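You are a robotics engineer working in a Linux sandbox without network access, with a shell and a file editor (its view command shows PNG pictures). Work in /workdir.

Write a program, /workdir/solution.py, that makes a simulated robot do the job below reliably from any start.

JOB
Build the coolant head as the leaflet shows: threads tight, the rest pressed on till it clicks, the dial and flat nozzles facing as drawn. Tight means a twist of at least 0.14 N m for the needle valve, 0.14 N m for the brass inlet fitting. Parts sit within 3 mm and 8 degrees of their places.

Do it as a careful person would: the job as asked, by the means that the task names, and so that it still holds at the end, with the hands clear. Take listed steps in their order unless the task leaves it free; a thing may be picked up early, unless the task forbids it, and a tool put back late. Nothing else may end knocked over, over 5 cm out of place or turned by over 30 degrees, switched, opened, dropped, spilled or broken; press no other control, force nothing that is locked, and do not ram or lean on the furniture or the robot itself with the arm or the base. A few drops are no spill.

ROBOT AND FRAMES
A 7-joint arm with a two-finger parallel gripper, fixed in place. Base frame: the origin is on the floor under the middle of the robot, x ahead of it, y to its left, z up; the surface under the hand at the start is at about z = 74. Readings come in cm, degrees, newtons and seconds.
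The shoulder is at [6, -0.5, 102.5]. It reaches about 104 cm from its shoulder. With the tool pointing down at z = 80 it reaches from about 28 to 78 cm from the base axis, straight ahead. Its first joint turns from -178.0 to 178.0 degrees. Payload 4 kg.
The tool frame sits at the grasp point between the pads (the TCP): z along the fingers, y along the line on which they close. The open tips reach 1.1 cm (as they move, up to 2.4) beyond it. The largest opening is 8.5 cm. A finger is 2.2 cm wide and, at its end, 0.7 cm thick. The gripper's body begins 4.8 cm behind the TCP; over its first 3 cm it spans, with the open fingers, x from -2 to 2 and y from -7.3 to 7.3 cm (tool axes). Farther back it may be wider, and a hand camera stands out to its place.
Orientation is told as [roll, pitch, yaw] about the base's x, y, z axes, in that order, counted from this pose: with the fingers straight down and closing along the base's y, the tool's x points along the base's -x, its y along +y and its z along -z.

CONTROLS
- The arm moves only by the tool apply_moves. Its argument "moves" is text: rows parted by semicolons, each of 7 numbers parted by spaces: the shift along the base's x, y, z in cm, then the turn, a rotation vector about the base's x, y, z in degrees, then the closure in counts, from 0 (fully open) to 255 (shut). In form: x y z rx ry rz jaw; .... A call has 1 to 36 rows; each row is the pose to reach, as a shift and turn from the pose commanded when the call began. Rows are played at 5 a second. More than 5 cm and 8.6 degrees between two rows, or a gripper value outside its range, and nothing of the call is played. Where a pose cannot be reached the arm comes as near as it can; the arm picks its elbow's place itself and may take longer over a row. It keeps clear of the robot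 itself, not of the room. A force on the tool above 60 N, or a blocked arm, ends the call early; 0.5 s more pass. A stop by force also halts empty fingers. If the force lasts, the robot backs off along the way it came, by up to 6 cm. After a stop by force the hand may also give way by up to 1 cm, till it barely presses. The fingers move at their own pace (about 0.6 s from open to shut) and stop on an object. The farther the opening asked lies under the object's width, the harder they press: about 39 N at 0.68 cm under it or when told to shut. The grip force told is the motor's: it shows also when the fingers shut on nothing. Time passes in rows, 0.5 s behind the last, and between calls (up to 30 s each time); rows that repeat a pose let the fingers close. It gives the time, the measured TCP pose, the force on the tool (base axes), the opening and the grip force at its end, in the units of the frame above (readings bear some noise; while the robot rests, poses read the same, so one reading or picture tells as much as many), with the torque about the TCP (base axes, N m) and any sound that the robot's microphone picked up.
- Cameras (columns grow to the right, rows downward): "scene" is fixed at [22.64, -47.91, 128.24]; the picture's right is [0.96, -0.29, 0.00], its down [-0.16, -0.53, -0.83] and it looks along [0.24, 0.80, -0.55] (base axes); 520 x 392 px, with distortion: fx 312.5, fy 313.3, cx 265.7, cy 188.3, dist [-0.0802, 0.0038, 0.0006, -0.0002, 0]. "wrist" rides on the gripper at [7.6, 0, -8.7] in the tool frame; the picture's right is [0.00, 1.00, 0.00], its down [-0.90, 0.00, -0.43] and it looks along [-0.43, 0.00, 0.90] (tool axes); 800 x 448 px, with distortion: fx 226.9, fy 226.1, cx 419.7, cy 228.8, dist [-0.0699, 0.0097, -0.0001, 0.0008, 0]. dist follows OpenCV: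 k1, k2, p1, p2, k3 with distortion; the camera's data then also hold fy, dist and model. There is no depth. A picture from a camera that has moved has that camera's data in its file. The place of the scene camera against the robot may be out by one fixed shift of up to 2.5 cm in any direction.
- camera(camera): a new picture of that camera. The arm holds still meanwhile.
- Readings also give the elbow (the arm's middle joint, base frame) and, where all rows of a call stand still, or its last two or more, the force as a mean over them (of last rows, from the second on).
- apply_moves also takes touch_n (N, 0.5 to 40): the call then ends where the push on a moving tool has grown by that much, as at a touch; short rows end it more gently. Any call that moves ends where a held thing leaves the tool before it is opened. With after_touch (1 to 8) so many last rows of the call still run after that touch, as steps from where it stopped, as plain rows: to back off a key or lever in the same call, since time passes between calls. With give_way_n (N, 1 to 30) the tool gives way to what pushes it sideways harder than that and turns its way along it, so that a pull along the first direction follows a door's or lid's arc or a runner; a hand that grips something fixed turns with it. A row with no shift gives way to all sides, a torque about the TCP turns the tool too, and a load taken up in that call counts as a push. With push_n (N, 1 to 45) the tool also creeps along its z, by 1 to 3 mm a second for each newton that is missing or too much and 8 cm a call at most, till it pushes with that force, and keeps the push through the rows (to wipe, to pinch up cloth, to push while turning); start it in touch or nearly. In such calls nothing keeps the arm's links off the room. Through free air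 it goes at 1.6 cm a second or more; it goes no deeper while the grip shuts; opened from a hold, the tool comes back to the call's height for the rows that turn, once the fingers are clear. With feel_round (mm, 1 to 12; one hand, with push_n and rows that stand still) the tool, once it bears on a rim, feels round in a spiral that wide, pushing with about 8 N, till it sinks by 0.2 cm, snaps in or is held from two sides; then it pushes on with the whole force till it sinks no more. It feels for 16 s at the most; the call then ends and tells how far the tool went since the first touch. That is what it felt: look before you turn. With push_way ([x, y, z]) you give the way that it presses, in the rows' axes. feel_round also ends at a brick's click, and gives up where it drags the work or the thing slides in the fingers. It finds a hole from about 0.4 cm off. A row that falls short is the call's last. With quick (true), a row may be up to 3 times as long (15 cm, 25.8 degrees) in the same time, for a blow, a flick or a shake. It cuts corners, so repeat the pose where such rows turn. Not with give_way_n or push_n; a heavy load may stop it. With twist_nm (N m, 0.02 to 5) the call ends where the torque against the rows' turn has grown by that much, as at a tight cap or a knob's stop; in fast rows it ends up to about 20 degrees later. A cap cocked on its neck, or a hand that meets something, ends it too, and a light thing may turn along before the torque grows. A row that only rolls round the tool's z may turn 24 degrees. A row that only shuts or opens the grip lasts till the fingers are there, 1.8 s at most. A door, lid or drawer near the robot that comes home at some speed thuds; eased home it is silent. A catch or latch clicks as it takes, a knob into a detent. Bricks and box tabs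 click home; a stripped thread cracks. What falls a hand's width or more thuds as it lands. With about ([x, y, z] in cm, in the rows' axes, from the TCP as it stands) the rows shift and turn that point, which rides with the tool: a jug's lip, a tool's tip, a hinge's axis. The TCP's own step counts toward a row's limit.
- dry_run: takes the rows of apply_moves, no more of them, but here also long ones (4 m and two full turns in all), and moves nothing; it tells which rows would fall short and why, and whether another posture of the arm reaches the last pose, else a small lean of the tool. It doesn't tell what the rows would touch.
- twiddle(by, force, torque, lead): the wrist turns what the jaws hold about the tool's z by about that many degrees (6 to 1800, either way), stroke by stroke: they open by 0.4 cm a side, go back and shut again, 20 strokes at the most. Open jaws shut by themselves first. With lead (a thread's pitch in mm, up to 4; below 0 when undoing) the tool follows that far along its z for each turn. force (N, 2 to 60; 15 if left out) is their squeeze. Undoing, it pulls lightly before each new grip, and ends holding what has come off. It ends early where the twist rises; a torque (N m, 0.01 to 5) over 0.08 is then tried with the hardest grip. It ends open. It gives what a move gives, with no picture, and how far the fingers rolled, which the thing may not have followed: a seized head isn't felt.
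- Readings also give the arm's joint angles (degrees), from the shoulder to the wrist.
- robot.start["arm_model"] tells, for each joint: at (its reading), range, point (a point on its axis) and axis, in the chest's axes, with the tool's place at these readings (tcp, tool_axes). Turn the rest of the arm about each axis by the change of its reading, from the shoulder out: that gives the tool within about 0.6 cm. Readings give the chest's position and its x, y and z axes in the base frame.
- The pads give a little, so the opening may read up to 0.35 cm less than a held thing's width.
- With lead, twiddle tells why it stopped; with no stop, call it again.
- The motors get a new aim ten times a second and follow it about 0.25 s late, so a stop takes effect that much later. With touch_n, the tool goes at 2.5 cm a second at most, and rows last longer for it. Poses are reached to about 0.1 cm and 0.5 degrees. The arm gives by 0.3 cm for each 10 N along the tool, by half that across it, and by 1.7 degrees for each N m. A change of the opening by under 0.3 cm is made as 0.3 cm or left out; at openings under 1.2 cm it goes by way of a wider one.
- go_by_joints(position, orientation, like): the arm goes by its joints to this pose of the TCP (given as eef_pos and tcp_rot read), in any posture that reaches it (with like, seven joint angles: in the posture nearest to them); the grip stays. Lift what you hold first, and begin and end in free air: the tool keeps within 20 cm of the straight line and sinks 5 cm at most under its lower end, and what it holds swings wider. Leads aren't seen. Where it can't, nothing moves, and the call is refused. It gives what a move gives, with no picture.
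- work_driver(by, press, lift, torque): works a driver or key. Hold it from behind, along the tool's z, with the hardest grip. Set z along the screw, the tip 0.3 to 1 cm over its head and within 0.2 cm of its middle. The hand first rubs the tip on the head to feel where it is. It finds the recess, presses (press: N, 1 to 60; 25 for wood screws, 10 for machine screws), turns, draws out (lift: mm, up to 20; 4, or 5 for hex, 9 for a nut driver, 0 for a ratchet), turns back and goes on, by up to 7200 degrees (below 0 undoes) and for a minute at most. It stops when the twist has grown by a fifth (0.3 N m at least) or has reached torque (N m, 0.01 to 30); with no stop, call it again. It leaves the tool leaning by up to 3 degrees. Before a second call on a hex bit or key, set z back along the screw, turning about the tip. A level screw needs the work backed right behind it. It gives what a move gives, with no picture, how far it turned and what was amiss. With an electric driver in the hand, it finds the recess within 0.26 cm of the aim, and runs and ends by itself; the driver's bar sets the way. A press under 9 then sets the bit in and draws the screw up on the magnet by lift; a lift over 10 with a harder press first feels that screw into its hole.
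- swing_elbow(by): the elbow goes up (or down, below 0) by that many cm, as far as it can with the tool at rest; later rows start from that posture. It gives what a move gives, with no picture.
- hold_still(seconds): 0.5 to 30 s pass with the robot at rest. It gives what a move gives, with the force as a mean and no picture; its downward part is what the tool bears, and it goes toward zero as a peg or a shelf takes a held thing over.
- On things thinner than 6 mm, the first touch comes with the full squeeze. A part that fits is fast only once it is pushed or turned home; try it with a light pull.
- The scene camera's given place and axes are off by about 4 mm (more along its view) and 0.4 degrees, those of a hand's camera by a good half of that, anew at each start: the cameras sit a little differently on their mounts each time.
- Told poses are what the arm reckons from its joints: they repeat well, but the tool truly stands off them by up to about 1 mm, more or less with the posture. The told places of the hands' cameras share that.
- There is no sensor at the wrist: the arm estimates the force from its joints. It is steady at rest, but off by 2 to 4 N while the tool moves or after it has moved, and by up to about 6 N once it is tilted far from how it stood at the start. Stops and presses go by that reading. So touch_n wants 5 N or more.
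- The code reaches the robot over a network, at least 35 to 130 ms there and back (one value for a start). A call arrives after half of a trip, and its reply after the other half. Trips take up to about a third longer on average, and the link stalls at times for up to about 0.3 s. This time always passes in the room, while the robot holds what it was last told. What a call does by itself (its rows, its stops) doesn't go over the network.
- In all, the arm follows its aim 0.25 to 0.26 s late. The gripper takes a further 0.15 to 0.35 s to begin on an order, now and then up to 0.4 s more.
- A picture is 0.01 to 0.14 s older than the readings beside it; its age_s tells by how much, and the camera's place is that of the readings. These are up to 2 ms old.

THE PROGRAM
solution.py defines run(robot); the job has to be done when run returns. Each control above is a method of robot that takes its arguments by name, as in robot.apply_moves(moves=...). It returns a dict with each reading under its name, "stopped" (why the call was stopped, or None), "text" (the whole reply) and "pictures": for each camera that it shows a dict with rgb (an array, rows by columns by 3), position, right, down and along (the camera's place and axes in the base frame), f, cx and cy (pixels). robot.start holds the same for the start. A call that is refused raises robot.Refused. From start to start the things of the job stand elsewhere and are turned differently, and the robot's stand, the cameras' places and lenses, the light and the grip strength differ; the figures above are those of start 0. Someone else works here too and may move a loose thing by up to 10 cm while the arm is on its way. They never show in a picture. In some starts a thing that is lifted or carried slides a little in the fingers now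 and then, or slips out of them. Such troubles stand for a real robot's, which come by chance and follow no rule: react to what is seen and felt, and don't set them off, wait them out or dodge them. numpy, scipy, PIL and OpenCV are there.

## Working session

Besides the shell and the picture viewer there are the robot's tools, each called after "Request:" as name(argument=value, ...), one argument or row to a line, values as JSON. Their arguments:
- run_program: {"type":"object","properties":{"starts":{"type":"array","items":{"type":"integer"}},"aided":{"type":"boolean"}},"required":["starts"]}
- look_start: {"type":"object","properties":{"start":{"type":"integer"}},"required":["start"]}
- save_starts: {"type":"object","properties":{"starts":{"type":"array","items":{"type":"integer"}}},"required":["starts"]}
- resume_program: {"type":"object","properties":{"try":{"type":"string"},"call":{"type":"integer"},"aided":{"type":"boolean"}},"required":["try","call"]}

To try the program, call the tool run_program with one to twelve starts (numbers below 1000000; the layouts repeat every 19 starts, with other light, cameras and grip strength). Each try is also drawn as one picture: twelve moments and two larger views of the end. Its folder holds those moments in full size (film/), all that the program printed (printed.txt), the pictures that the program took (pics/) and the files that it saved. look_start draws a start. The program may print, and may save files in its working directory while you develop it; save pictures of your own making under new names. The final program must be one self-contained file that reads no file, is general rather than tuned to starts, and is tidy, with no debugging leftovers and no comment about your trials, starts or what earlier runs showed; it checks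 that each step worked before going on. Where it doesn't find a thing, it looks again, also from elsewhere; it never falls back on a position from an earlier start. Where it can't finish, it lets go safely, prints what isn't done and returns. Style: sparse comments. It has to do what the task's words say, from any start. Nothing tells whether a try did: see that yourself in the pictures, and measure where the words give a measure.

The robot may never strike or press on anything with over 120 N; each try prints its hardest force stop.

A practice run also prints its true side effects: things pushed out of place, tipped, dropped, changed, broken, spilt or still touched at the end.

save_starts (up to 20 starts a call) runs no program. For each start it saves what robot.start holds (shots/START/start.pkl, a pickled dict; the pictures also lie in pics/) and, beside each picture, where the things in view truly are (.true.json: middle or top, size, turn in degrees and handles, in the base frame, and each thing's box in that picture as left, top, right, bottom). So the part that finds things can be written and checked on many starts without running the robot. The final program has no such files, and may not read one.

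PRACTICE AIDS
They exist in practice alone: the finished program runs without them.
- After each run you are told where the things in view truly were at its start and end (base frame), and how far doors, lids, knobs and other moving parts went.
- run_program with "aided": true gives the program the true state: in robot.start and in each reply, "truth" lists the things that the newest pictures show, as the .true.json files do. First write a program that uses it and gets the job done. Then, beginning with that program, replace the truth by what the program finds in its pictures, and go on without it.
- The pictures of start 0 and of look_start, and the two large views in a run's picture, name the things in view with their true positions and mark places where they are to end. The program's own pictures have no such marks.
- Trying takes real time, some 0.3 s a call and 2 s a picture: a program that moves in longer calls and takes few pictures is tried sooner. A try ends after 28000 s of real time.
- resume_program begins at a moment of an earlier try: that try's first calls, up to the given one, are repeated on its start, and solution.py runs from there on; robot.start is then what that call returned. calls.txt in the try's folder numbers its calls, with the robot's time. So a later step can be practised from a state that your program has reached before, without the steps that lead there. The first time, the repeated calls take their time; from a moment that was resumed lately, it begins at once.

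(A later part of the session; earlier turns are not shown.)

```bash
cd /workdir && cat src/e_plan.py src/f_grasp.py
```

```text
# ---------------------------------------------------------------- getting about

class Pilot:
    """Moves the hand, and what it holds, clear of everything on the bench."""

    def __init__(self, arm, bench):
        self.arm, self.bench, self.chain = arm, bench, arm.chain
        self.relief = self.outline = None

    def links_clear(self, relief, q):
        joints = self.chain.forward(q)[2]
        line = joints[:, 3, None] + np.linspace(0, 1, 12)[:, None] * (joints[:, 5] - joints[:, 3])[:, None]
        return relief.clear(line[:, :, None] + np.vstack([ring(5.0, 0.0, 8), ring(3.5, -3.5, 6), [-5 * Z]]))

    def postures(self, *poses):
        relief = self.bench.relief()
        return [q for q in self.chain.postures(poses, self.arm.joints)[:30] if self.links_clear(relief, q[None])]

    def line_clear(self, a, b):
        return self.relief.clear(np.array([pose(self.outline) for pose in [a] + between(a, b, 1.0, 4.0)]))

    def swing_clear(self, a, b):
        """Whether the joints may go straight from one posture to another."""
        q = np.linspace(a, b, int(np.abs(b - a).max() / 0.035) + 2)
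        p, R = self.chain.forward(q)[:2]
        chord = p[-1] - p[0]
        share = np.clip((p - p[0]) @ chord / (chord @ chord + 1e-9), 0, 1)
        if np.linalg.norm(p - p[0] - share[:, None] * chord, axis=1).max() > 17 or p[:, 2].min() < p[[0, -1], 2].min() - 4:
            return False
        return self.links_clear(self.relief, q) and self.relief.clear(self.outline @ R.transpose(0, 2, 1) + p[:, None])

    def exits(self, pose, q):
        """Ways up from a pose into free air, each with the posture at its end."""
        way, inward = [pose], heading(azimuth(self.chain.shoulder - pose.p))
        found, least = [(way, q)], min(6, self.chain.ease(pose) - 2)
        for rise in (2, 2, 3, 3, 4, 5, 6):
            for drift in (0, 0.8, -0.8):
                end = way[-1] + rise * (Z + drift * inward)
                new, there = self.chain.solve(end, q[None])
                if there[0] and self.chain.ease(end) >= least and (not drift or self.line_clear(way[-1], end)):
                    way, q = way + [end], new[0]
                    found.append((way, q))
                    break
            else:
                break
        return [(way, q) for way, q in found if self.relief.clear(way[-1](self.outline))]

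    def route(self, goal, posture, detour):
        """The way up, the stops in the air with their postures, and the way down; low, high or round about."""
        ups, downs = self.exits(self.arm.pose, self.arm.joints), self.exits(goal, posture)
        pairs = sorted(itertools.product(ups, downs), key=lambda pair: len(pair[0][0] + pair[1][0]), reverse=detour == 1)
        for (up, a), (down, b) in pairs * (detour < 2):
            if self.swing_clear(a, b):
                return up[1:], [(down[-1], b)], down[-2::-1]
        for share, bend in itertools.product((0.5, 0.0, 1.0), ([15, 0, 85, 0, 80], [20, 0, 100, 0, 0], [0, 0, 90, 0, 45])):
            via = self.arm.joints + share * (posture - self.arm.joints)
            via[1:6] = np.radians(bend) + [0, 0, 0, via[4], 0]
            up = next((up for up, a in ups if self.swing_clear(a, via)), None)
            down, b = next(((down, b) for down, b in downs if up and self.swing_clear(via, b)), (None, None))
            if down:
                p, R = self.chain.forward(via[None])[:2]
                return up[1:], [(Pose(R[0], p[0]), via), (down[-1], b)], down[-2::-1]
        return None

    def travel(self, goal, *then, gap=None):
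        """Takes the hand to a pose, opening it to gap, in a posture from which it can go on through the poses then."""
        arm, self.relief = self.arm, self.bench.relief()
        skins = [hand_skin(round(width, 1)) for width in {arm.gap, arm.gap if gap is None else gap}]
        self.outline = np.vstack([points[::every] for both in skins for points, every in zip(both, (7, 2))]
                                 + [part.held(part.kind.points) for part in self.bench.parts if part.held])
        postures, tried = self.postures(goal, *then), []
        if postures and np.abs(postures[0] - arm.joints).max() < 0.4 and arm.near(goal, 8, 20) and self.line_clear(arm.pose, goal):
            return self.follow([], [], [goal], goal, gap)
        for posture in postures:
            if len(tried) < 4 and all(np.abs(posture - q).max() > 0.5 for q in tried):
                tried.append(posture)
                for detour in range(3):
                    route = self.route(goal, posture, detour)
                    if not route:
                        break
                    if self.follow(*route, goal, gap):
                        return True
        raise Trouble("there is no clear way for the hand")

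    def follow(self, up, stops, down, goal, gap):
        """Goes along a route; False if the robot turns one of its stops down."""
        arm = self.arm
        arm.slide(*up)
        if gap is not None and not (up and arm.stopped):
            arm.fingers(gap)
        if (up and arm.stopped) or not all(arm.jump(*stop) for stop in stops):
            if arm.stopped:
                raise Trouble("the hand was stopped on its way")
            return False
        if not (arm.slide(*down) and arm.settle(goal)):
            raise Trouble("the hand did not get to its place")
        return True


# ---------------------------------------------------------------- choosing grips

HOVER = 4.5
THREADED = (VALVE, INLET)


class Grip:
    """Where the tool goes and how the part then sits in it; square if that is sure enough to fit the part."""

    def __init__(self, tool, pose, width, risk, square):
        self.tool, self.held, self.width, self.risk, self.square = tool, tool.inv() * pose, width, risk, square
        self.opening, self.cost = FULL_GAP, 0.5 * (angle(tool.R[:, 2], -Z) / 45) ** 2


def breadth(kind, held):
    return float(np.ptp(held(kind.points)[:, 1]))


def off_ground(tool, width, ground):
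    tips = box((-1.1, 1.1), (-width / 2 - .72, width / 2 + .72), (tip_reach(width),))
    return tool + Z * max(0.0, ground + 0.3 - tool(tips)[:, 2].min())


def lying_width(kind, pose):
    return standing_width(kind) if kind is GAUGE and abs(pose.R[2, 1]) < 0.5 else kind.width


def by_zone(kind, pose, R, ground):
    """The tool's pose, with axes R, that has a lying part's zone between the pads, and the length of their touch."""
    (low, high), width = kind.zone, lying_width(kind, pose)
    tip = tip_reach(width)
    tool = Pose(R, pose(Z * (low + high) / 2) - R[:, 2] * (tip - 1.1))
    along = np.arange(-3, kind.length + 3, 0.02)
    for _ in range(3):
        tool = off_ground(tool, width, ground)
        x, _, z = tool.inv()(pose(along[:, None] * Z)).T
        touch = along[(np.abs(x) < 1.1) & (z < tip) & (z > tip - 3.75)]
        if not len(touch):
            return tool, 0.0
        tool += pose.R[:, 2] * max(high - touch[-1], low - touch[0])
    return off_ground(tool, width, ground), np.ptp(touch)


def standing_width(kind):
    return {GAUGE: 2.2, INLET: 2.4}.get(kind, kind.width)


def by_crown(kind, pose, R):
    return Pose(R, pose(Z * (kind.crown + 1.1)) - R[:, 2] * (tip_reach(standing_width(kind)) - 1.1))


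def square_grips(part, ground):
    """Grips across the part's axis, at the place meant for it."""
    kind, pose, axis = part.kind, part.pose, part.pose.R[:, 2]
    if part.lying:
        for tilt, bank in itertools.product((15, 28, 38, 45, 51, 57, 61, 64), (0,) if kind.flat else (0, -14, 14, -28, 28)):
            tool, touch = by_zone(kind, pose, spin(axis * bank) @ aim(azimuth(-axis), tilt), ground)
            if touch > 0.7:
                yield Grip(tool, pose, lying_width(kind, pose), abs(bank) / 30 + 3 * max(0, 1.3 - touch), True)
    else:
        for az, tilt in itertools.product(range(0, 360, 180 if kind.flat else 15), (0, 15, 30, 45, 58)):
            tool = by_crown(kind, pose, aim(azimuth(pose.R[:, 0]) + az, tilt))
            yield Grip(off_ground(tool, standing_width(kind), ground), pose, standing_width(kind), 0.0, True)


def any_grips(part, ground):
    """Grips from any side and at any place where the pads find opposite faces of a lying part."""
    surface = part.pose(part.kind.surface)
    for az, tilt, lift in itertools.product(range(0, 360, 15), (-20, 0, 20, 40, 52, 62), (0, 0.4)):
        tool = Pose(aim(azimuth(part.pose.R[:, 2]) + az, tilt), part.pose(part.kind.mark) - 5 * Z)
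        tool = off_ground(tool, 2.0, ground + lift)
        ahead = heading(azimuth(part.pose.R[:, 2]) + az)
        along = (surface - tool([0, 0, tip_reach(2.0) - 1.1])) @ ahead
        for shift in np.arange(along.min(), along.max(), max(0.4, np.ptp(along) / 15)):
            x, y, z = (tool + ahead * shift).inv()(surface).T
            outside = np.maximum(np.abs(x) - 1.1, z - tip_reach(2.0))
            sure, maybe = outside < -0.15, outside < 0.2
            if sure.sum() < 20 or not 0.9 < np.ptp(y[maybe]) < min(7.5, np.ptp(y[sure]) + 0.3):
                continue
            low, high = y[sure].min(), y[sure].max()
            a, b = (np.c_[x, z][sure & (np.abs(y - side) < 0.04)] for side in (low, high))
            askew = np.linalg.norm(np.maximum(0, np.maximum(a.min(0) - b.max(0), b.min(0) - a.max(0)))) / (high - low)
            spread = min(np.linalg.norm(np.ptp(side, axis=0)) for side in (a, b))
            touch = (tool + ahead * shift)(np.insert((a.mean(0) + b.mean(0)) / 2, 1, 0))
            if askew < 0.45:
                centred = tool + ahead * shift + tool.R[:, 1] * (low + high) / 2 + tool.R[:, 2] * (tip_reach(2.0) - tip_reach(high - low))
                risk = 5 * askew + max(0, 1.3 - spread) + 2 * lift + abs((touch - part.pose(part.kind.mark)) @ ahead) / 2.5
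                yield Grip(centred, part.pose, high - low, risk + 2 * (np.ptp(y[maybe]) - high + low), False)


class Planner:
    """Weighs poses of the hand by the room round it and by how far the joints are from their ends."""

    def __init__(self, pilot):
        self.pilot, self.bench, self.chain, self.tried = pilot, pilot.bench, pilot.chain, []

    def squeeze(self, relief, tool, gap):
        fingers, body = (tool(points) for points in hand_skin(round(gap, 1)))
        if fingers[:, 2].min() < self.bench.table + 0.2 or body[:, 2].min() < self.bench.table + 0.5:
            return np.inf
        room = min(relief.room(fingers), 0.7 * relief.room(body))
        return np.interp(room, (.15, .3, .45, .75, 1.0), (3.0, 1.2, 0.5, 0.1, 0.0)) if room > 0.14 else np.inf

    def strain(self, *tools):
        ease = min(self.chain.ease(tool) for tool in tools)
        return max(0.0, 15 - ease) / 10 if ease > 0 else np.inf

    def failures(self, tool):
        return sum(apart(old.p, tool.p) < 1 and turn_between(old.R, tool.R) < 10 for old in self.tried)

    def grip(self, part, seat, near=None):
        """The best grip on a part: a square one to take it straight to its seat, or one to lay it down afresh."""
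        ground = max(self.bench.table, part.pose(part.kind.points)[:, 2].min())
        squares = [grip for grip in square_grips(part, ground) if angle(grip.held.R[:, 2], -Z) < 68]
        direct = self.best(part, squares, seat, near) if seat and not part.propped else None
        if direct and direct.risk < 1.8:
            return direct
        fetch = self.best(part, list((any_grips if part.lying else square_grips)(part, ground)), None, near)
        return fetch if fetch and (not direct or fetch.risk + 1.0 < direct.risk) else direct

    def best(self, part, grips, seat, near):
        around, without, best = self.bench.relief(), self.bench.relief(part), None
        for grip in grips:
            grip.square = seat is not None
            grip.risk += 1.5 * self.failures(grip.tool)
            grip.cost += 0.5 * (angle(grip.held.R[:, 2], -Z) / 45) ** 2 * grip.square
            grip.cost += min(0.4, turn_between(near.R, grip.tool.R) / 25) if near else 0
        for grip in sorted(grips, key=lambda grip: grip.risk + grip.cost):
            limit = best.risk + best.cost - grip.cost if best else np.inf
            grip.risk += self.strain(grip.tool, grip.tool + Z * HOVER) if grip.risk < limit else 0
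            closed = self.squeeze(without, grip.tool, grip.width) if grip.risk < limit else np.inf
            if grip.risk + closed >= limit:
                continue
            openings = [(min(grip.width + spare, FULL_GAP), risk) for spare, risk in ((2.4, 0), (3.6, .05), (1.6, .2), (1.1, .6), (.7, 1.5))]
            risk, grip.opening = min(((max(closed, self.squeeze(without, grip.tool, gap)) + risk, gap) for gap, risk in openings
                                      if self.squeeze(around, grip.tool, gap) < np.inf), default=(np.inf, FULL_GAP))
            grip.risk += risk
            extra = np.inf if grip.risk >= limit else self.seating(part, grip, seat)[0] if seat else self.attitude(part.kind, grip)[0]
            if grip.risk + extra < limit and self.pilot.postures(grip.tool + Z * HOVER, grip.tool):
                best, grip.cost = grip, grip.cost + extra
        return best

    def seating(self, part, grip, seat):
        """The cost and the tool's pose for putting a part's end at the mouth of its seat, and how deep it can go."""
        kind, options = part.kind, []
        relief = self.bench.relief(part, *[host for host in self.bench.parts if host.seat and apart(host.pose.p, seat.p) < 1])
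        lowest = grip.held.inv()(hand_skin(round(grip.width, 1))[0])[:, 2].min()
        depth = kind.depth if kind in NOZZLES else min(kind.depth, lowest - 0.25)
        for yaw in range(-180, 180, 180 if kind.flat and kind in NOZZLES else 15):
            tool = seat * Pose(spin(Z * yaw), np.zeros(3)) * grip.held.inv()
            cost = self.strain(tool - Z * depth, tool + Z * 3) + (kind is GAUGE) * abs(yaw) / 200 + self.failures(tool)
            cost += angle(tool.R[:, 2], unit(heading(azimuth(seat.p - self.chain.shoulder)) * 0.3 - Z)) / 200
            gaps = (grip.width, breadth(kind, grip.held) + 1.2)
            if depth > 0.74 and cost < np.inf and all(self.squeeze(relief, tool - Z * depth, gap) < np.inf for gap in gaps):
                options.append((cost + max(self.squeeze(relief, tool - Z * (depth - 0.5), gap) for gap in gaps), tool, depth))
        options.sort(key=lambda option: option[0])
        return next((option for option in options[:4] if self.pilot.postures(option[1] + Z * 3, option[1] - Z * depth)), (np.inf, None, 0))

    def attitude(self, kind, grip):
        """The cost of laying a held part down, by how far it has to fall, and its pose for that over the origin."""
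        fingers, body = hand_skin(round(grip.width, 1))
        options = []
        for (lean, roll), more in itertools.product(ways_to_lie(kind), range(0, 360, 180 if kind.flat else 10)):
            pose = resting(kind, 0, 0, 0, lean, 0, roll + more)
            tool = pose * grip.held.inv()
            lift = max(0.0, 0.28 - tool(fingers)[:, 2].min(), 0.7 - tool(body)[:, 2].min())
            options.append((3 * lift + tool.R[2, 2], lift, pose + Z * lift))
        _, lift, pose = min(options, key=lambda option: option[0])
        return lift if lift < 0.9 else np.inf, pose

    def laying(self, part, grip):
        """The tool's pose for laying a part where, and so that, it is easy to take again."""
        kind, bench, relief = part.kind, self.bench, self.bench.relief(part)
        attitude = self.attitude(kind, grip)[1]
        free = ndimage.distance_transform_edt((bench.usable & (relief.heights < bench.table))[::4, ::4])[::5, ::5] * 4 * CELL
        reach, options = max(kind.mark[2], kind.length - kind.mark[2]), []
        for spot, room in zip(bench.grid(20)[free > reach + 1.5], free[free > reach + 1.5] - reach):
            cost = abs(apart(spot, self.chain.shoulder) - 50) / 12 + max(0, 7 - room) / 3 + apart(spot, bench.manifold.p) / 50
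            cost += sum(1.0 for old in self.tried if apart(old.p, spot) < 6)
            options += [(cost + abs(abs(turn) - 110) / 60, spot, azimuth(spot - self.chain.shoulder) + turn) for turn in range(-170, 180, 20)]
        for _, spot, az in sorted(options, key=lambda option: option[0])[:1500]:
            tool = Pose(spin(Z * az), spot) * attitude * grip.held.inv()
            rest = resting(kind, *spot[:2], az, kind.lean, bench.table)
            again = by_zone(kind, rest, aim(az + 180, 45 + 0.6 * kind.lean), bench.table)[0]
            if self.strain(tool, tool + Z * HOVER, again, again + Z * HOVER) < 0.5 \
                    and max(self.squeeze(relief, tool, min(grip.width + 2, FULL_GAP)), self.squeeze(relief, again, 7.0)) < 0.2 \
                    and self.pilot.postures(tool + Z * HOVER, tool):
                return tool
        raise Trouble(f"there is no place to lay the {kind.name}")

    def from_above(self, part, opening):
        """The tool's poses for taking a part that stands in its seat and for turning it as far as it needs."""
        kind, relief, options = part.kind, self.bench.relief(part), []
        turn = wrap(azimuth(part.seat.R[:, 0]) - azimuth(part.pose.R[:, 0])) if kind.flat else 0.0
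        strokes = (-90, -45, 45, 90) if kind in THREADED else ()
        for az, tilt in itertools.product(range(0, 360, 180 if kind.flat else 15), (0, -15, 15, -30, 30, 45) if kind.flat else (0,)):
            tool = by_crown(kind, part.pose, aim(azimuth(part.pose.R[:, 0]) + az, tilt))
            way = [tool.turned(Z * by, part.pose.p) for by in np.linspace(0, turn, int(abs(turn) / 15) + 2)]
            cost = max(self.squeeze(relief, pose + Z * 0.3, opening) for pose in way + [tool.turned(Z * by, tool.p) for by in strokes])
            cost += self.strain(*way, tool + Z * HOVER) + abs(tilt) / 40 + self.failures(tool)
            options.append((cost + abs(wrap(azimuth(tool.R[:, 0]) - azimuth(tool.p - self.chain.shoulder))) / 200, way))
        for cost, way in sorted(options, key=lambda option: option[0]):
            if cost < np.inf and self.pilot.postures(way[0] + Z * HOVER, *way):
                return way
        raise Trouble(f"the {kind.name} cannot be reached from above")
```

```bash
cd /workdir && cat src/g_scout.py src/h_hand.py src/z_job.py
```

```text
# ---------------------------------------------------------------- looking about

class Scout:
    """Takes pictures and keeps the map of the bench true to them."""

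    def __init__(self, pilot):
        self.pilot, self.arm, self.bench = pilot, pilot.arm, pilot.bench

    def view_from(self, lens, az, tilt):
        """A picture with the camera at a place or somewhat above it, or None if the arm cannot get there."""
        R = aim(az, tilt)
        for rise in (0, 9):
            try:
                self.pilot.travel(Pose(R, lens - R @ LENS + Z * rise), gap=FULL_GAP)
                return self.arm.look()
            except Trouble:
                continue
        return None

    def view_round(self, bearing, distance, tilt):
        lens = self.bench.shoulder * [1, 1, 0] + distance * heading(bearing) + Z * (self.bench.table + 38)
        return self.view_from(lens, bearing, tilt)

    def views_of(self, centre, twists=(80, 0, -80), tilts=(0,)):
        """Pictures of a place from several sides."""
        out, views = azimuth(centre - self.bench.shoulder), []
        for twist in twists:
            inward = max(0, apart(centre, self.bench.shoulder) - (56 if twist else 66))
            for tilt, back, height in [(35, 6, 33.5)] if not twist else [(t, 3 + t * .27, 30.5 + t * .09) for t in tilts][::np.sign(twist)]:
                lens = (centre - back * heading(out + twist) - inward * heading(out)) * [1, 1, 0] + Z * (self.bench.table + height)
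                views.append(self.view_from(lens, out + twist, tilt))
        return [view for view in views if view]

    def overview(self, shift=0.0):
        middle = azimuth(self.bench.manifold([0, -10, 0]) - self.bench.shoulder) + shift
        places = [(middle + turn, 47, 10) for turn in (-39, -13, 13, 39)] + [(middle + turn, 69, 25) for turn in (39, 13, -13, -39)]
        return [view for view in (self.view_round(*place) for place in places) if view]

    def survey(self):
        """Finds the manifold, then everything else."""
        bench, views = self.bench, []
        for distance, bearing in itertools.product((54, 66), (15, -10, 40, -35, 65, -60, 90, -85)):
            view = self.view_round(bearing, distance, 15)
            if view:
                views.append(view)
                bench.find_manifold(view)
            if bench.manifold:
                break
        else:
            raise Trouble("the manifold is nowhere to be seen")
        views += self.views_of(bench.manifold.p, tilts=(0, 45)) + self.overview()
        bench.calibrate(views)
        self.arm.eye.learn_bench(views)
        if self.take_stock(views):
            self.take_stock(views + self.overview(13))

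    def take_stock(self, views):
        """Maps the bench and the loose parts afresh; returns the kinds that are missing."""
        bench, wanted = self.bench, list(KIT)
        bench.parts = [part for part in bench.parts if part.seat]
        for part in bench.parts + bench.find_blocks(views):
            if part.kind in wanted:
                wanted.remove(part.kind)
                bench.parts += [part] * (not part.seat)
        bench.map_surroundings(views, 6.5)
        missing = bench.search(wanted, views)
        bench.map_surroundings(views, 1.5)
        return missing

    def find_again(self, kind, shift):
        """Looks for a part round where it was last, then all over the bench."""
        bench, views = self.bench, []
        for part in [part for part in bench.parts if part.lost and part.kind is kind][:1]:
            bench.parts.remove(part)
            views = self.views_of(part.middle)
        if not views or bench.search([kind], views):
            self.take_stock(views + self.views_of(bench.manifold.p) + self.overview(shift))
        found = [part for part in bench.others() if part.kind is kind and not part.seat]
        if not found:
            raise Trouble(f"the {kind.name} is nowhere to be seen")
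        for part in found:
            part.fresh = True

    def patch(self, part, view, pose):
        kind, standing = part.kind, not part.lying and not part.held
        points = pose(kind.points)
        return Patch(view, kind, np.vstack([points + d for d in ring(0.6, 0.0, 4)]), self.bench.clutter(view, kind, points.mean(0), part),
                     [pose(DIAL)] * (not standing), bool(part.held), self.bench.ground(pose.p) if standing else 0.0)

    def refit(self, part):
        """Corrects a part's place and heading from a close picture."""
        kind, view = part.kind, self.arm.look()
        patch = self.patch(part, view, part.pose)
        starts = [part.pose, patch.centred(part.pose)]
        starts += [patch.centred(part.pose.turned(Z * by, part.pose(kind.mark))) for by in (-25, 25) if part.lying]
        match = self.bench.rest(kind, [patch], min(starts, key=lambda pose: np.square(patch.misfit(pose, 1.0)).sum()))
        if match.likeness < (0.86 if part.lying and not (part.propped or part.fresh) else 0.7):
            part.lost, part.seat = True, None
            raise Trouble(f"the {kind.name} is not where it was")
        part.pose = match.pose
        if kind is GAUGE and abs(part.pose.R[2, 1]) > 0.7:
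            up = np.sign(part.pose.R[2, 1])
            self.flip(part, (self.brightness(part, view, up) > 1.1) != (up > 0))

    def brightness(self, gauge, view, side):
        """How bright one of the gauge's faces is against the bench."""
        face = np.vstack([ring(r, 1.1 * side) for r in (.5, .9, 1.3)])[:, [0, 2, 1]] + 5.0 * Z
        return np.median(view.sample(view.rgb.mean(-1), gauge.pose(face))) / self.arm.eye.bench[2]

    def flip(self, gauge, wrong):
        gauge.pose = gauge.pose * Pose(spin(Z * 180 * wrong), np.zeros(3))

    def find_dial(self, gauge):
        """Looks at both faces of the standing gauge, so that its model has y on the side of the dial."""
        seen = []
        for side in (1, -1):
            lens = gauge.pose(5.0 * Z + 13 * side * Y) + 16 * Z
            out, across = azimuth(lens - self.bench.shoulder), azimuth(gauge.pose.R[:, 0])
            views = (self.view_from(lens, az, 20) for az in sorted((across, across + 180), key=lambda az: abs(wrap(az - out))))
            view = next((view for view in views if view), None)
            seen.append(self.brightness(gauge, view, side) if view else 0.5)
        self.flip(gauge, seen[0] < seen[1])

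    def in_hand(self, part):
        """How a held part sits in the fingers. The camera sees it move sideways and lengthways, but not towards itself."""
        kind, tool, held = part.kind, self.arm.pose, part.held
        axis = held.R[:, 2]
        pads = held.p + axis * ((Z * (tip_reach(self.arm.gap) - 1.1) - held.p) @ axis)
        patch = self.patch(part, self.arm.look(), tool * held)

        def sits(x):
            return held.turned(np.cross(axis, Y) * x[0], pads) + Y * x[1] + axis * x[2]

        match = fit([patch], lambda x: tool * sits(x), np.zeros(3), [1, .04, .04], [3 if kind is GAUGE else 1, .02, .1])
        if match.likeness < 0.7:
            raise Trouble(f"the {kind.name} has shifted in the fingers")
        slid = (match.pose(held.inv()(pads)) - tool(pads)) @ tool.R @ axis
        return tool.inv() * match.pose - axis * slid * (abs(slid) < 0.25)


# ---------------------------------------------------------------- handling parts

TIGHT = 0.3
LEAD = 1.5


class Hand:
    """Takes parts, lays them down, puts them in their seats and makes them fast."""

    def __init__(self, scout, planner):
        self.scout, self.planner, self.pilot = scout, planner, scout.pilot
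        self.arm, self.bench = scout.arm, scout.bench
        self.part = self.grip = None

    def lower(self, tool, slack=0.3):
        """Goes down to a pose, stopping at a touch; True if it got near enough."""
        self.arm.slide(tool, step=0.5, touch_n=8)
        return self.arm.pose.p[2] - tool.p[2] < slack and apart(self.arm.pose.p, tool.p) < 0.4

    def rise(self, height=HOVER):
        self.arm.slide(self.arm.goal + Z * height, step=1.2)

    def hover(self, part, tool, opening, *then):
        """Brings the hand over a pose, as wide open as there is room for, and looks at the part from there."""
        above, relief = tool + Z * HOVER, self.bench.relief()
        gap = next((gap for gap in (7.5, 5.5) if gap > opening and self.planner.squeeze(relief, above, gap) < 0.6), opening)
        self.pilot.travel(above, tool, *then, gap=gap)
        self.scout.refit(part)

    def holding(self):
        """Raises if the part has left the fingers."""
        if abs(self.arm.gap - self.grip.width) > 0.5:
            self.arm.play([self.arm.goal] * 3)
        if self.arm.gap < 0.4:
            part = self.let_go(3.0)
            part.lost = True
            raise Trouble(f"the {part.kind.name} slipped out")

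    def let_go(self, gap):
        part, self.part = self.part, None
        part.pose, part.held, part.propped = self.arm.pose * part.held, None, False
        self.arm.fingers(min(gap, FULL_GAP))
        return part

    def take(self, part, seat, grip):
        arm, name = self.arm, part.kind.name
        for _ in range(3):
            seen_from = grip.tool
            self.planner.tried.append(seen_from)
            self.hover(part, grip.tool, grip.opening)
            self.planner.tried.pop()
            grip = self.planner.grip(part, seat, seen_from)
            if not grip:
                raise Trouble(f"the {name} cannot be gripped")
            if apart(grip.tool.p, seen_from.p) < 3 and turn_between(grip.tool.R, seen_from.R) < 30:
                break
        self.planner.tried.append(grip.tool)
        if arm.near(grip.tool + Z * HOVER, 1.0, 6):
            arm.fingers(grip.opening)
            arm.slide(grip.tool + Z * HOVER)
        else:
            self.pilot.travel(grip.tool + Z * HOVER, grip.tool, gap=grip.opening)
        if not self.lower(grip.tool):
            raise Trouble(f"the fingers met something by the {name}")
        arm.fingers(0)
        if arm.gap < 0.5 or arm.gap > grip.width + 1.0:
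            arm.fingers(grip.opening)
            raise Trouble(f"the fingers missed the {name}")
        miss = arm.pose.inv() * grip.tool
        part.held = grip.held = Pose(spin(Y * rotvec(miss.R)[1]), miss.p * [1, 0, 1]) * grip.held
        self.part, self.grip = part, grip
        self.rise()
        self.holding()
        if self.as_planned():
            self.planner.tried.pop()

    def as_planned(self):
        return -0.4 < self.arm.gap - self.grip.width < 0.25

    def lay_down(self):
        arm, kind = self.arm, self.part.kind
        self.holding()
        tool = self.planner.laying(self.part, self.grip)
        self.planner.tried.append(tool)
        self.pilot.travel(tool + Z * HOVER, tool)
        self.holding()
        arm.slide(tool + Z * 1.5, step=0.5, touch_n=8) and arm.slide(tool, step=0.25, touch_n=6)
        part = self.let_go(arm.gap + 1.6)
        part.pose, part.fresh = dropped(kind, part.pose, self.bench.table), False
        self.rise()
        self.planner.tried.pop()

    def push(self, force, **options):
        self.arm.play([self.arm.goal] * 12, push_n=force, push_way=[0, 0, -1], **options)

    def over_seat(self, seat):
        """Brings the held part's end just over the mouth of its seat; returns how deep it can go from there."""
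        arm, part, grip = self.arm, self.part, self.grip
        _, tool, depth = self.planner.seating(part, grip, seat)
        for _ in range(3):
            if not tool:
                break
            self.planner.tried.append(tool)
            self.pilot.travel(tool + Z * 2.5, tool - Z * depth)
            self.holding()
            if not self.as_planned():
                break
            self.planner.tried.pop()
            part.held = grip.held = self.scout.in_hand(part)
            pose = arm.pose * part.held
            upright = Pose(spin(Z * azimuth(pose.R[:, 0])), seat.p + Z * 0.6) * part.held.inv()
            if angle(pose.R[:, 2], Z) > 6 or abs(pose.p[2] - seat.p[2] - 2.5) > 0.5:
                _, tool, depth = self.planner.seating(part, grip, seat)
            elif arm.slide(upright, step=0.5, touch_n=8):
                arm.slide(arm.goal + (seat.p + Z * 0.4 - (arm.pose * part.held).p))
                return depth
        raise Trouble(f"the {part.kind.name} cannot be put in as it is held")

    def insert(self, seat):
        arm, part, kind = self.arm, self.part, self.part.kind
        depth = self.over_seat(seat)
        loose = 0.0 if kind in NOZZLES else min(depth, 0.75 if kind in THREADED else 1.3)

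        def sunk():
            self.holding()
            return seat.p[2] - (arm.pose * part.held).p[2]

        arm.clicked = False
        arm.slide(arm.goal - Z * (0.4 + depth), step=0.2, touch_n=6)
        if loose and sunk() < loose - 0.25:
            self.push(10, feel_round=5)
        inside = sunk() > 0.6 * loose - 0.4 * (not loose)
        if inside and depth == kind.depth and kind not in (*THREADED, GAUGE):
            inside = part.fast = self.press_home(kind, sunk)
        if not inside:
            raise Trouble(f"the {kind.name} did not go into its seat")
        pose = Pose(spin(Z * azimuth((arm.pose * part.held).R[:, 0])), seat.p - Z * (depth if part.fast else sunk()))
        self.let_go(breadth(kind, part.held) + 1.2)
        part.pose, part.seat = pose, seat
        self.rise()
        if kind is GAUGE:
            self.scout.find_dial(part)

    def press_home(self, kind, sunk):
        """Presses till the part clicks; without a click it has to be deep enough and to stand a light pull."""
        arm, force = self.arm, 20 if kind in NOZZLES else 30
        for more, options in ((0, {}), (0, {"feel_round": 5}), (12, {})):
            if not arm.clicked:
                self.push(force + more, **options)
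        if arm.clicked or sunk() < kind.depth - 0.3:
            return arm.clicked
        start = arm.goal
        resists = not arm.slide(start + Z * 0.8, step=0.1, touch_n=6)
        arm.slide(start, step=0.2, touch_n=20)
        return resists

    def fasten(self, part):
        """Takes a part that stands loose in its seat from above, and screws or presses it home."""
        arm, kind, seat = self.arm, part.kind, part.seat
        opening = standing_width(kind) + 1.6
        way = self.planner.from_above(part, opening)
        self.hover(part, way[0], opening, *way[1:])
        if apart(part.pose.p, seat.p) > 0.8:
            part.lost, part.seat = True, None
            raise Trouble(f"the {kind.name} has left its seat")
        part.pose = Pose(part.pose.R, np.r_[seat.p[:2], part.pose.p[2]])
        way = self.planner.from_above(part, opening)
        self.pilot.travel(way[0] + Z * HOVER, *way, gap=opening)
        if not self.lower(way[0]):
            raise Trouble(f"the fingers met something by the {kind.name}")
        start, loose = arm.pose.p[2], seat.p[2] - part.pose.p[2]
        if kind in THREADED:
            part.fast = self.tighten()
        else:
            arm.clicked = False
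            arm.fingers(0)
            if arm.gap > 0.5 and arm.slide(*way[1:], turn=5):
                part.fast = self.press_home(kind, lambda: loose + start - arm.pose.p[2])
                part.pose = Pose(seat.R, part.pose.p)
        arm.fingers(opening)
        self.rise()
        if not part.fast:
            raise Trouble(f"the {kind.name} did not go home")
        part.pose = seat - Z * kind.depth

    def tighten(self):
        arm = self.arm
        for _ in range(3):
            arm.twiddle(by=1800, force=15, torque=TIGHT, lead=LEAD)
            if arm.stopped:
                break
        return arm.said("rose to the torque", "turns too hard")

    def back_off(self):
        """Gets the hand off the work after something has gone wrong."""
        if self.part:
            with contextlib.suppress(Trouble):
                self.holding()
        elif self.arm.jaw == closure(0):
            self.arm.fingers(min(self.arm.gap + 1.5, FULL_GAP))
        if not self.bench.relief().clear(self.arm.pose(hand_skin(round(self.arm.gap, 1))[0]) - Z * 3 * bool(self.part)):
            self.rise()


# ---------------------------------------------------------------- the job

class Job:
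    def __init__(self, robot):
        self.arm = Arm(robot)
        self.bench = Bench(self.arm.chain.shoulder, BENCH_TOP)
        self.pilot = Pilot(self.arm, self.bench)
        self.scout, self.planner = Scout(self.pilot), Planner(self.pilot)
        self.hand = Hand(self.scout, self.planner)
        self.steps = []

    def lay_out_steps(self):
        """The leaflet's order, with the mouth of each part's seat."""
        ports = [self.bench.manifold * Pose(spin(Z * 90), hole) for hole in MANIFOLD.holes]
        spigots = [port + Z * (kind.length - kind.depth) for port, kind in zip(ports[6:10], HOSES)]
        self.steps = list(zip(KIT, [*ports[1:5], ports[0], ports[5], ports[10], *ports[6:10], *spigots]))

    def loose(self, *kinds):
        return [part for part in self.bench.others() if part.kind in kinds and not part.seat]

    def undone(self):
        fitted = [part.kind for part in self.bench.parts if part.fast]
        return [kind.name for k, kind in enumerate(KIT) if KIT[:k + 1].count(kind) > fitted.count(kind)]

    def move_aside(self, part, grip):
        self.hand.take(part, None, grip)
        self.hand.lay_down()

    def shut_in_later(self, part):
        """A grip for moving a part now, if the parts fitted before it would make it harder to take."""
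        step, parts = KIT.index(part.kind), self.bench.parts
        if not any(apart(seat.p, part.middle) < 15 for _, seat in self.steps[:step]):
            return None
        self.bench.parts = [Part(kind, seat - Z * kind.depth) for kind, seat in self.steps[:step]] + self.loose(*KIT[step:])
        later = self.planner.grip(part, self.steps[step][1])
        self.bench.parts = parts
        now = self.planner.grip(part, None) if not later or later.risk > 2 else None
        return now if now and (not later or now.risk < later.risk - 0.5) else None

    def make_room(self, part):
        """Moves a neighbour away from a part that is hemmed in; False if there is none to move."""
        points = part.pose(part.kind.points)[::5]
        gaps = {other: np.linalg.norm(other.pose(other.kind.points)[::5, None, :2] - points[:, :2], axis=-1).min()
                for other in self.loose(*KIT) if other is not part and other.lying}
        for other in sorted(gaps, key=gaps.get):
            grip = self.planner.grip(other, None) if gaps[other] < 4 else None
            if grip and grip.risk < 3:
                self.move_aside(other, grip)
                return True
        return False

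    def advance(self, kind, seat, troubles):
        """Does the next thing that a step needs."""
        hand = self.hand
        seated = [part for part in self.bench.parts if part.seat is seat]
        if hand.part:
            hand.lay_down()
        elif seated:
            hand.fasten(seated[0])
        elif not self.loose(kind) or any(part.lost and part.kind is kind for part in self.bench.parts):
            self.scout.find_again(kind, (0, 13, -13, 35, -35)[troubles % 5])
        else:
            grips = {part: self.planner.grip(part, seat) for part in self.loose(kind)}
            part, grip = min(grips.items(), key=lambda item: item[1].risk + (not item[1].square) if item[1] else np.inf)
            if (not grip or grip.risk > 3) and self.make_room(part):
                return
            if not grip:
                part.lost = True
                raise Trouble(f"the {kind.name} cannot be gripped")
            hand.take(part, seat, grip)
            if hand.grip.square and hand.as_planned():
                hand.insert(seat)

    def attempt(self, action, *args):
        """Runs an action; if it goes wrong, says so, gets clear and returns False."""
        try:
            action(*args)
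            return True
        except (Trouble, self.arm.robot.Refused) as trouble:
            print(f"trying again: {trouble}")
            self.hand.back_off()
            return False

    def build(self):
        self.scout.survey()
        self.lay_out_steps()
        for part in self.loose(*KIT):
            grip = None if self.hand.part else self.shut_in_later(part)
            if grip:
                self.attempt(self.move_aside, part, grip)
        for kind, seat in self.steps:
            troubles = 0
            for _ in range(30):
                troubles += not self.attempt(self.advance, kind, seat, troubles)
                if troubles > 8 or any(part.fast and part.seat is seat for part in self.bench.parts):
                    break
            if not any(part.fast and part.seat is seat for part in self.bench.parts):
                raise Trouble(f"the {kind.name} could not be fitted")

    def withdraw(self):
        if self.hand.part:
            self.attempt(self.hand.lay_down)
        if self.bench.manifold and not self.hand.part:
            self.scout.view_round(azimuth(self.bench.manifold.p - self.bench.shoulder) - 30, 47, 10)


def run(robot):
    job = Job(robot)
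    try:
        job.build()
    except Trouble as trouble:
        print(f"giving up: {trouble}")
    job.withdraw()
    undone = job.undone()
    print("not done: " + ", ".join(undone) if undone else "the coolant head is built")
```

```bash
cd /workdir && cat dev/mk.sh dev/dbg.py dev/j1.py dev/lg.sh dev/ed.py; ls dev tmp runs runs/020 | head -150
```

```text
cd /workdir; cat src/[a-z]_*.py dev/dbg.py dev/$1.py > solution.py; python3 -m py_compile solution.py; date +%T


np.set_printoptions(precision=2,suppress=True,linewidth=170)
import time as _time
_KNOWN=('t:','eef_pos','tcp_rot','contact_force','wrist_torque','finger_gap','grasp_force','joint','elbow','chest','mean force')
_LOG=[]
def log(*a):
    _LOG.append(' '.join(str(x) for x in a)); open('log.txt','a').write(_LOG[-1]+'\n')
class Spy:
    def __init__(s,robot): s.r=robot; s.start=robot.start; s.Refused=robot.Refused; s.n=0
    def __getattr__(s,name):
        f=getattr(s.r,name)
        def call(**kw):
            try: o=f(**kw)
            except s.Refused as e:
                s.n+=1; log('   #%d'%s.n,name,'REFUSED',str(e)[:200],np.array(kw.get('position',0)),np.round(kw.get('like',0))); raise
            s.n+=1
            if 'eef_pos' not in o: log('   #%d'%s.n,name); return o
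            ex=[l[:110] for l in o['text'].split('\n') if not l.startswith(_KNOWN)]
            arg={k:v for k,v in kw.items() if k not in('moves','position','orientation','like')}
            if 'moves' in kw: r=kw['moves'].split(';'); arg='%dr [%s] %s'%(len(r),' '.join('%g'%round(float(v),2) for v in r[-1].split()),arg or '')
            if 'like' in kw: arg='dq %d'%np.abs(np.array(kw['like'])-o['joint angles']).max()
            log('   #%d'%s.n,name[:5],arg,'t',o['t'],'p',*o['eef_pos'],'q',*[round(v) for v in o['joint angles']],'F',*[round(v,1) for v in o.get('mean force',o['contact_force'])],'gap',o['finger_gap'],*ex)
            return o
        return call
_ci=Chain.__init__
def _c(self,start,tool):
    _ci(self,start,tool); self.tool=Pose(np.eye(3),np.zeros(3))
    p,R=self.forward(np.radians(start['joint angles'])[None])[:2]
    _ci(self,start,Pose(R[0],p[0]).inv()*tool)
Chain.__init__=_c
import traceback as _tb
def _name(a):
    return a.kind.name if isinstance(a,Part) else a.name if isinstance(a,Kind) else 'G(r%.1f c%.1f t%.0f w%.1f o%.1f sq%d)'%(a.risk,a.cost,angle(a.tool.R[:,2],-Z),a.width,a.opening,a.square) if isinstance(a,Grip) else ''
def _wrap(cls,name):
    f=getattr(cls,name)
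    def g(self,*a,**k):
        log('>',name,*[_name(x) for x in a],'cpu %.0f'%_time.process_time())
        try: return f(self,*a,**k)
        except Trouble as e:
            log('!!',name,e); raise
    setattr(cls,name,g)
for _c,_ns in ((Hand,'take lay_down insert fasten back_off'),(Scout,'survey take_stock find_again'),(Job,'move_aside make_room')):
    for _n in _ns.split(): _wrap(_c,_n)
_fit=fit; _last=[]
def fit(*a,**k):
    m=_fit(*a,**k); _last[:]=[m,a[0]]; return m
_N=[0]
def _ov(view,kind,pose,size=160):
    uv=view.project(pose(kind.points)); c=(uv.min(0)+uv.max(0))/2; h=(uv.max(0)-uv.min(0)).max()/2+1.5*view.scale(pose.p); k=size/2/h
    im=cv2.warpAffine(np.ascontiguousarray(view.rgb),np.array([[k,0,size/2-k*c[0]],[0,k,size/2-k*c[1]]]),(size,size),flags=cv2.INTER_CUBIC)
    for _,v in kind.pieces: cv2.polylines(im,[cv2.convexHull(np.round(((view.project(pose(v))-c)*k+size/2)*16).astype(np.int32))],True,(0,255,0),1,cv2.LINE_AA,4)
    return im
_OV=[]
def _keep(view,kind,pose,text):
    im=_ov(view,kind,pose); cv2.putText(im,'%d %s'%(len(_OV),text),(2,12),0,.42,(255,0,255),1); _OV.append(im)
    o=np.zeros(((len(_OV)+9)//10*160,1600,3),np.uint8)
    for k,i in enumerate(_OV): o[k//10*160:k//10*160+160,k%10*160:k%10*160+160]=i
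    cv2.imwrite('fits.jpg',o[...,::-1])
_refit=Scout.refit
def _r(self,part):
    old=part.pose
    try: _refit(self,part)
    finally:
        m=_last[0]; k=part.kind
        log('  = refit',len(_OV),k.name,'like %.2f sight %.2f'%(m.likeness,m.sight),'mid',m.pose(k.middle),'moved',m.pose(k.mark)-old(k.mark),'turn %.1f'%turn_between(old.R,m.pose.R),'propped'*bool(part.propped))
        _keep(_last[1][0].view,k,m.pose,'%.2f'%m.likeness)
Scout.refit=_r
_ih=Scout.in_hand
def _i(self,part):
    old=self.arm.pose*part.held
    try: return _ih(self,part)
    finally:
        m=_last[0]; d=m.pose.p-old.p
        log('  = inhand',len(_OV),part.kind.name,'like %.2f -> %.2f'%(Match(_last[1],old).likeness,m.likeness),'lat %.2f ax %.2f'%(d@self.arm.pose.R[:,1],d[2]),'turn %.1f'%turn_between(old.R,m.pose.R))
        _keep(_last[1][0].view,part.kind,m.pose,'hand %.2f'%m.likeness)
Scout.in_hand=_i
_ts=Scout.take_stock
def _t(self,views):
    r=_ts(self,views); log('  = stock',len(views),'missing',[k.name for k in r],'table %.2f'%self.bench.table,*['\n      %s %s %s'%(p.kind.name,p.middle,'propped'*bool(p.propped)) for p in self.bench.parts]); return r
Scout.take_stock=_t
_push=Hand.push
def _p(self,force,**o):
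    a=self.arm.pose.p; _push(self,force,**o); d=self.arm.pose.p-a; y=self.arm.pose.R[:,1]
    log('  = push',force,'feel'*len(o),'lat %.2f rad %.2f dz %.2f'%(d@y,d@np.cross(y,Z),d[2]),'CLICK'*self.arm.clicked,'held'*self.arm.said('held from two'),'Fz',self.arm.reply['contact_force'][2],
        'sunk %.2f'%(_SEAT[0].p[2]-(self.arm.pose*self.part.held).p[2]) if self.part else '')
_SEAT=[None]; _os=Hand.over_seat
def _o(self,seat): _SEAT[0]=seat; return _os(self,seat)
Hand.over_seat=_o
_lg=Hand.let_go
def _l(self,gap):
    e=(self.arm.pose*self.part.held).p
    if _SEAT[0] and apart(e,_SEAT[0].p)<1.5: log('  = letgo end',e-_SEAT[0].p)
    return _lg(self,gap)
Hand.let_go=_l
_br=Scout.brightness
def _b(self,g,v,side):
    r=_br(self,g,v,side); log('  = bright',side,'%.2f'%r); return r
Scout.brightness=_b
Hand.push=_p
_run=run
def run(robot):
    try: _run(Spy(robot))
    except Exception: log(_tb.format_exc()); print(_tb.format_exc()[-600:])
# usage: lg.sh RUNDIR [from] [to] : condensed log
grep -E "^>|^!!|^  =|left the tool|crack|thud|REFUSED|twidd|Error|out of reach" /workdir/runs/$1/log.txt | sed -E 's/ q( -?[0-9]+){7}//; s/the commanded pose.*//; s/ cpu [0-9]+//; s/\{[^}]*\}//; s/ t [0-9.]+ / /; s/the twist at the wrist rose.*/TIGHT/; s/fingers rolled/roll/; s/ F [-0-9. ]+gap/ gap/; s/it found no way there; nothing moved//; s/ mid \[[^]]*\]//; s/needle valve/valve/; s/ +/ /g' | grep -v "^> insert\|^> back_off\|roll: 9[0-9][0-9].0 strokes: 6$" | sed -n "${2:-1},${3:-999}p" | cut -c1-${4:-150}
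def sub(f,a,b,n=1):
    f='/workdir/'+f; s=open(f).read(); assert s.count(a)>=1,(f,a); assert n==0 or s.count(a)==1,('many',f,a); open(f,'w').write(s.replace(a,b))
def repl(f,start,end,new):
    f='/workdir/'+f; s=open(f).read(); i=s.index(start); j=s.index(end,i+1) if end else len(s); open(f,'w').write(s[:i]+new+s[j:])
dev:
base.py
cam.py
dbg.py
e1.py
e10.py
e2.py
e3.py
e4.py
e5.py
e6.py
e7.py
e8.py
e9.py
ed.py
j1.py
last.sh
lg.sh
lib.py
mk.sh
xp.py

runs:
002_start1
003_start0
004_start0
005_start0
006_start1
006_start10
006_start13
006_start16
006_start2
006_start3
006_start5
006_start6
006_start9
007_start0
008_start0
009_start0
010_start0
011_start0
012_start0
013_start0
014_start0
015_start19
015_start25
015_start35
016_start19
016_start20
016_start21
016_start22
016_start23
016_start24
016_start26
016_start27
016_start28
017_start29
017_start30
017_start31
017_start32
017_start33
017_start34
017_start36
017_start37
018_start19
019_start19
020_start38
020_start39
020_start40
020_start41
020_start42
020_start43
021_start43
022_start43
023_start43

tmp:
b19.pkl
b20.pkl
b21.pkl
b22.pkl
b23.pkl
b24.pkl
b25.pkl
b26.pkl
b27.pkl
b28.pkl
b29.pkl
b30.pkl
b31.pkl
b32.pkl
b33.pkl
b34.pkl
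b35.pkl
b36.pkl
b37.pkl
d1.py
d2.py
d3.py
d4.py
d5.py
f1.py
g1.py
m1.py
m2.py
m3.py
m4.py
m5.py
mont.py
o1.txt
o2.txt
p1.py
p2.py
r1.py
r2.py
r3.py
scene0.png
scene18.png
scene9.png
t1.py
t2.py
t3.py
t4.py
tt.py
v.png
v2.png
wrist0.png
wrist12.png
wrist18.png
wrist6.png
ws.pyls: cannot access 'runs/020': No such file or directory
```

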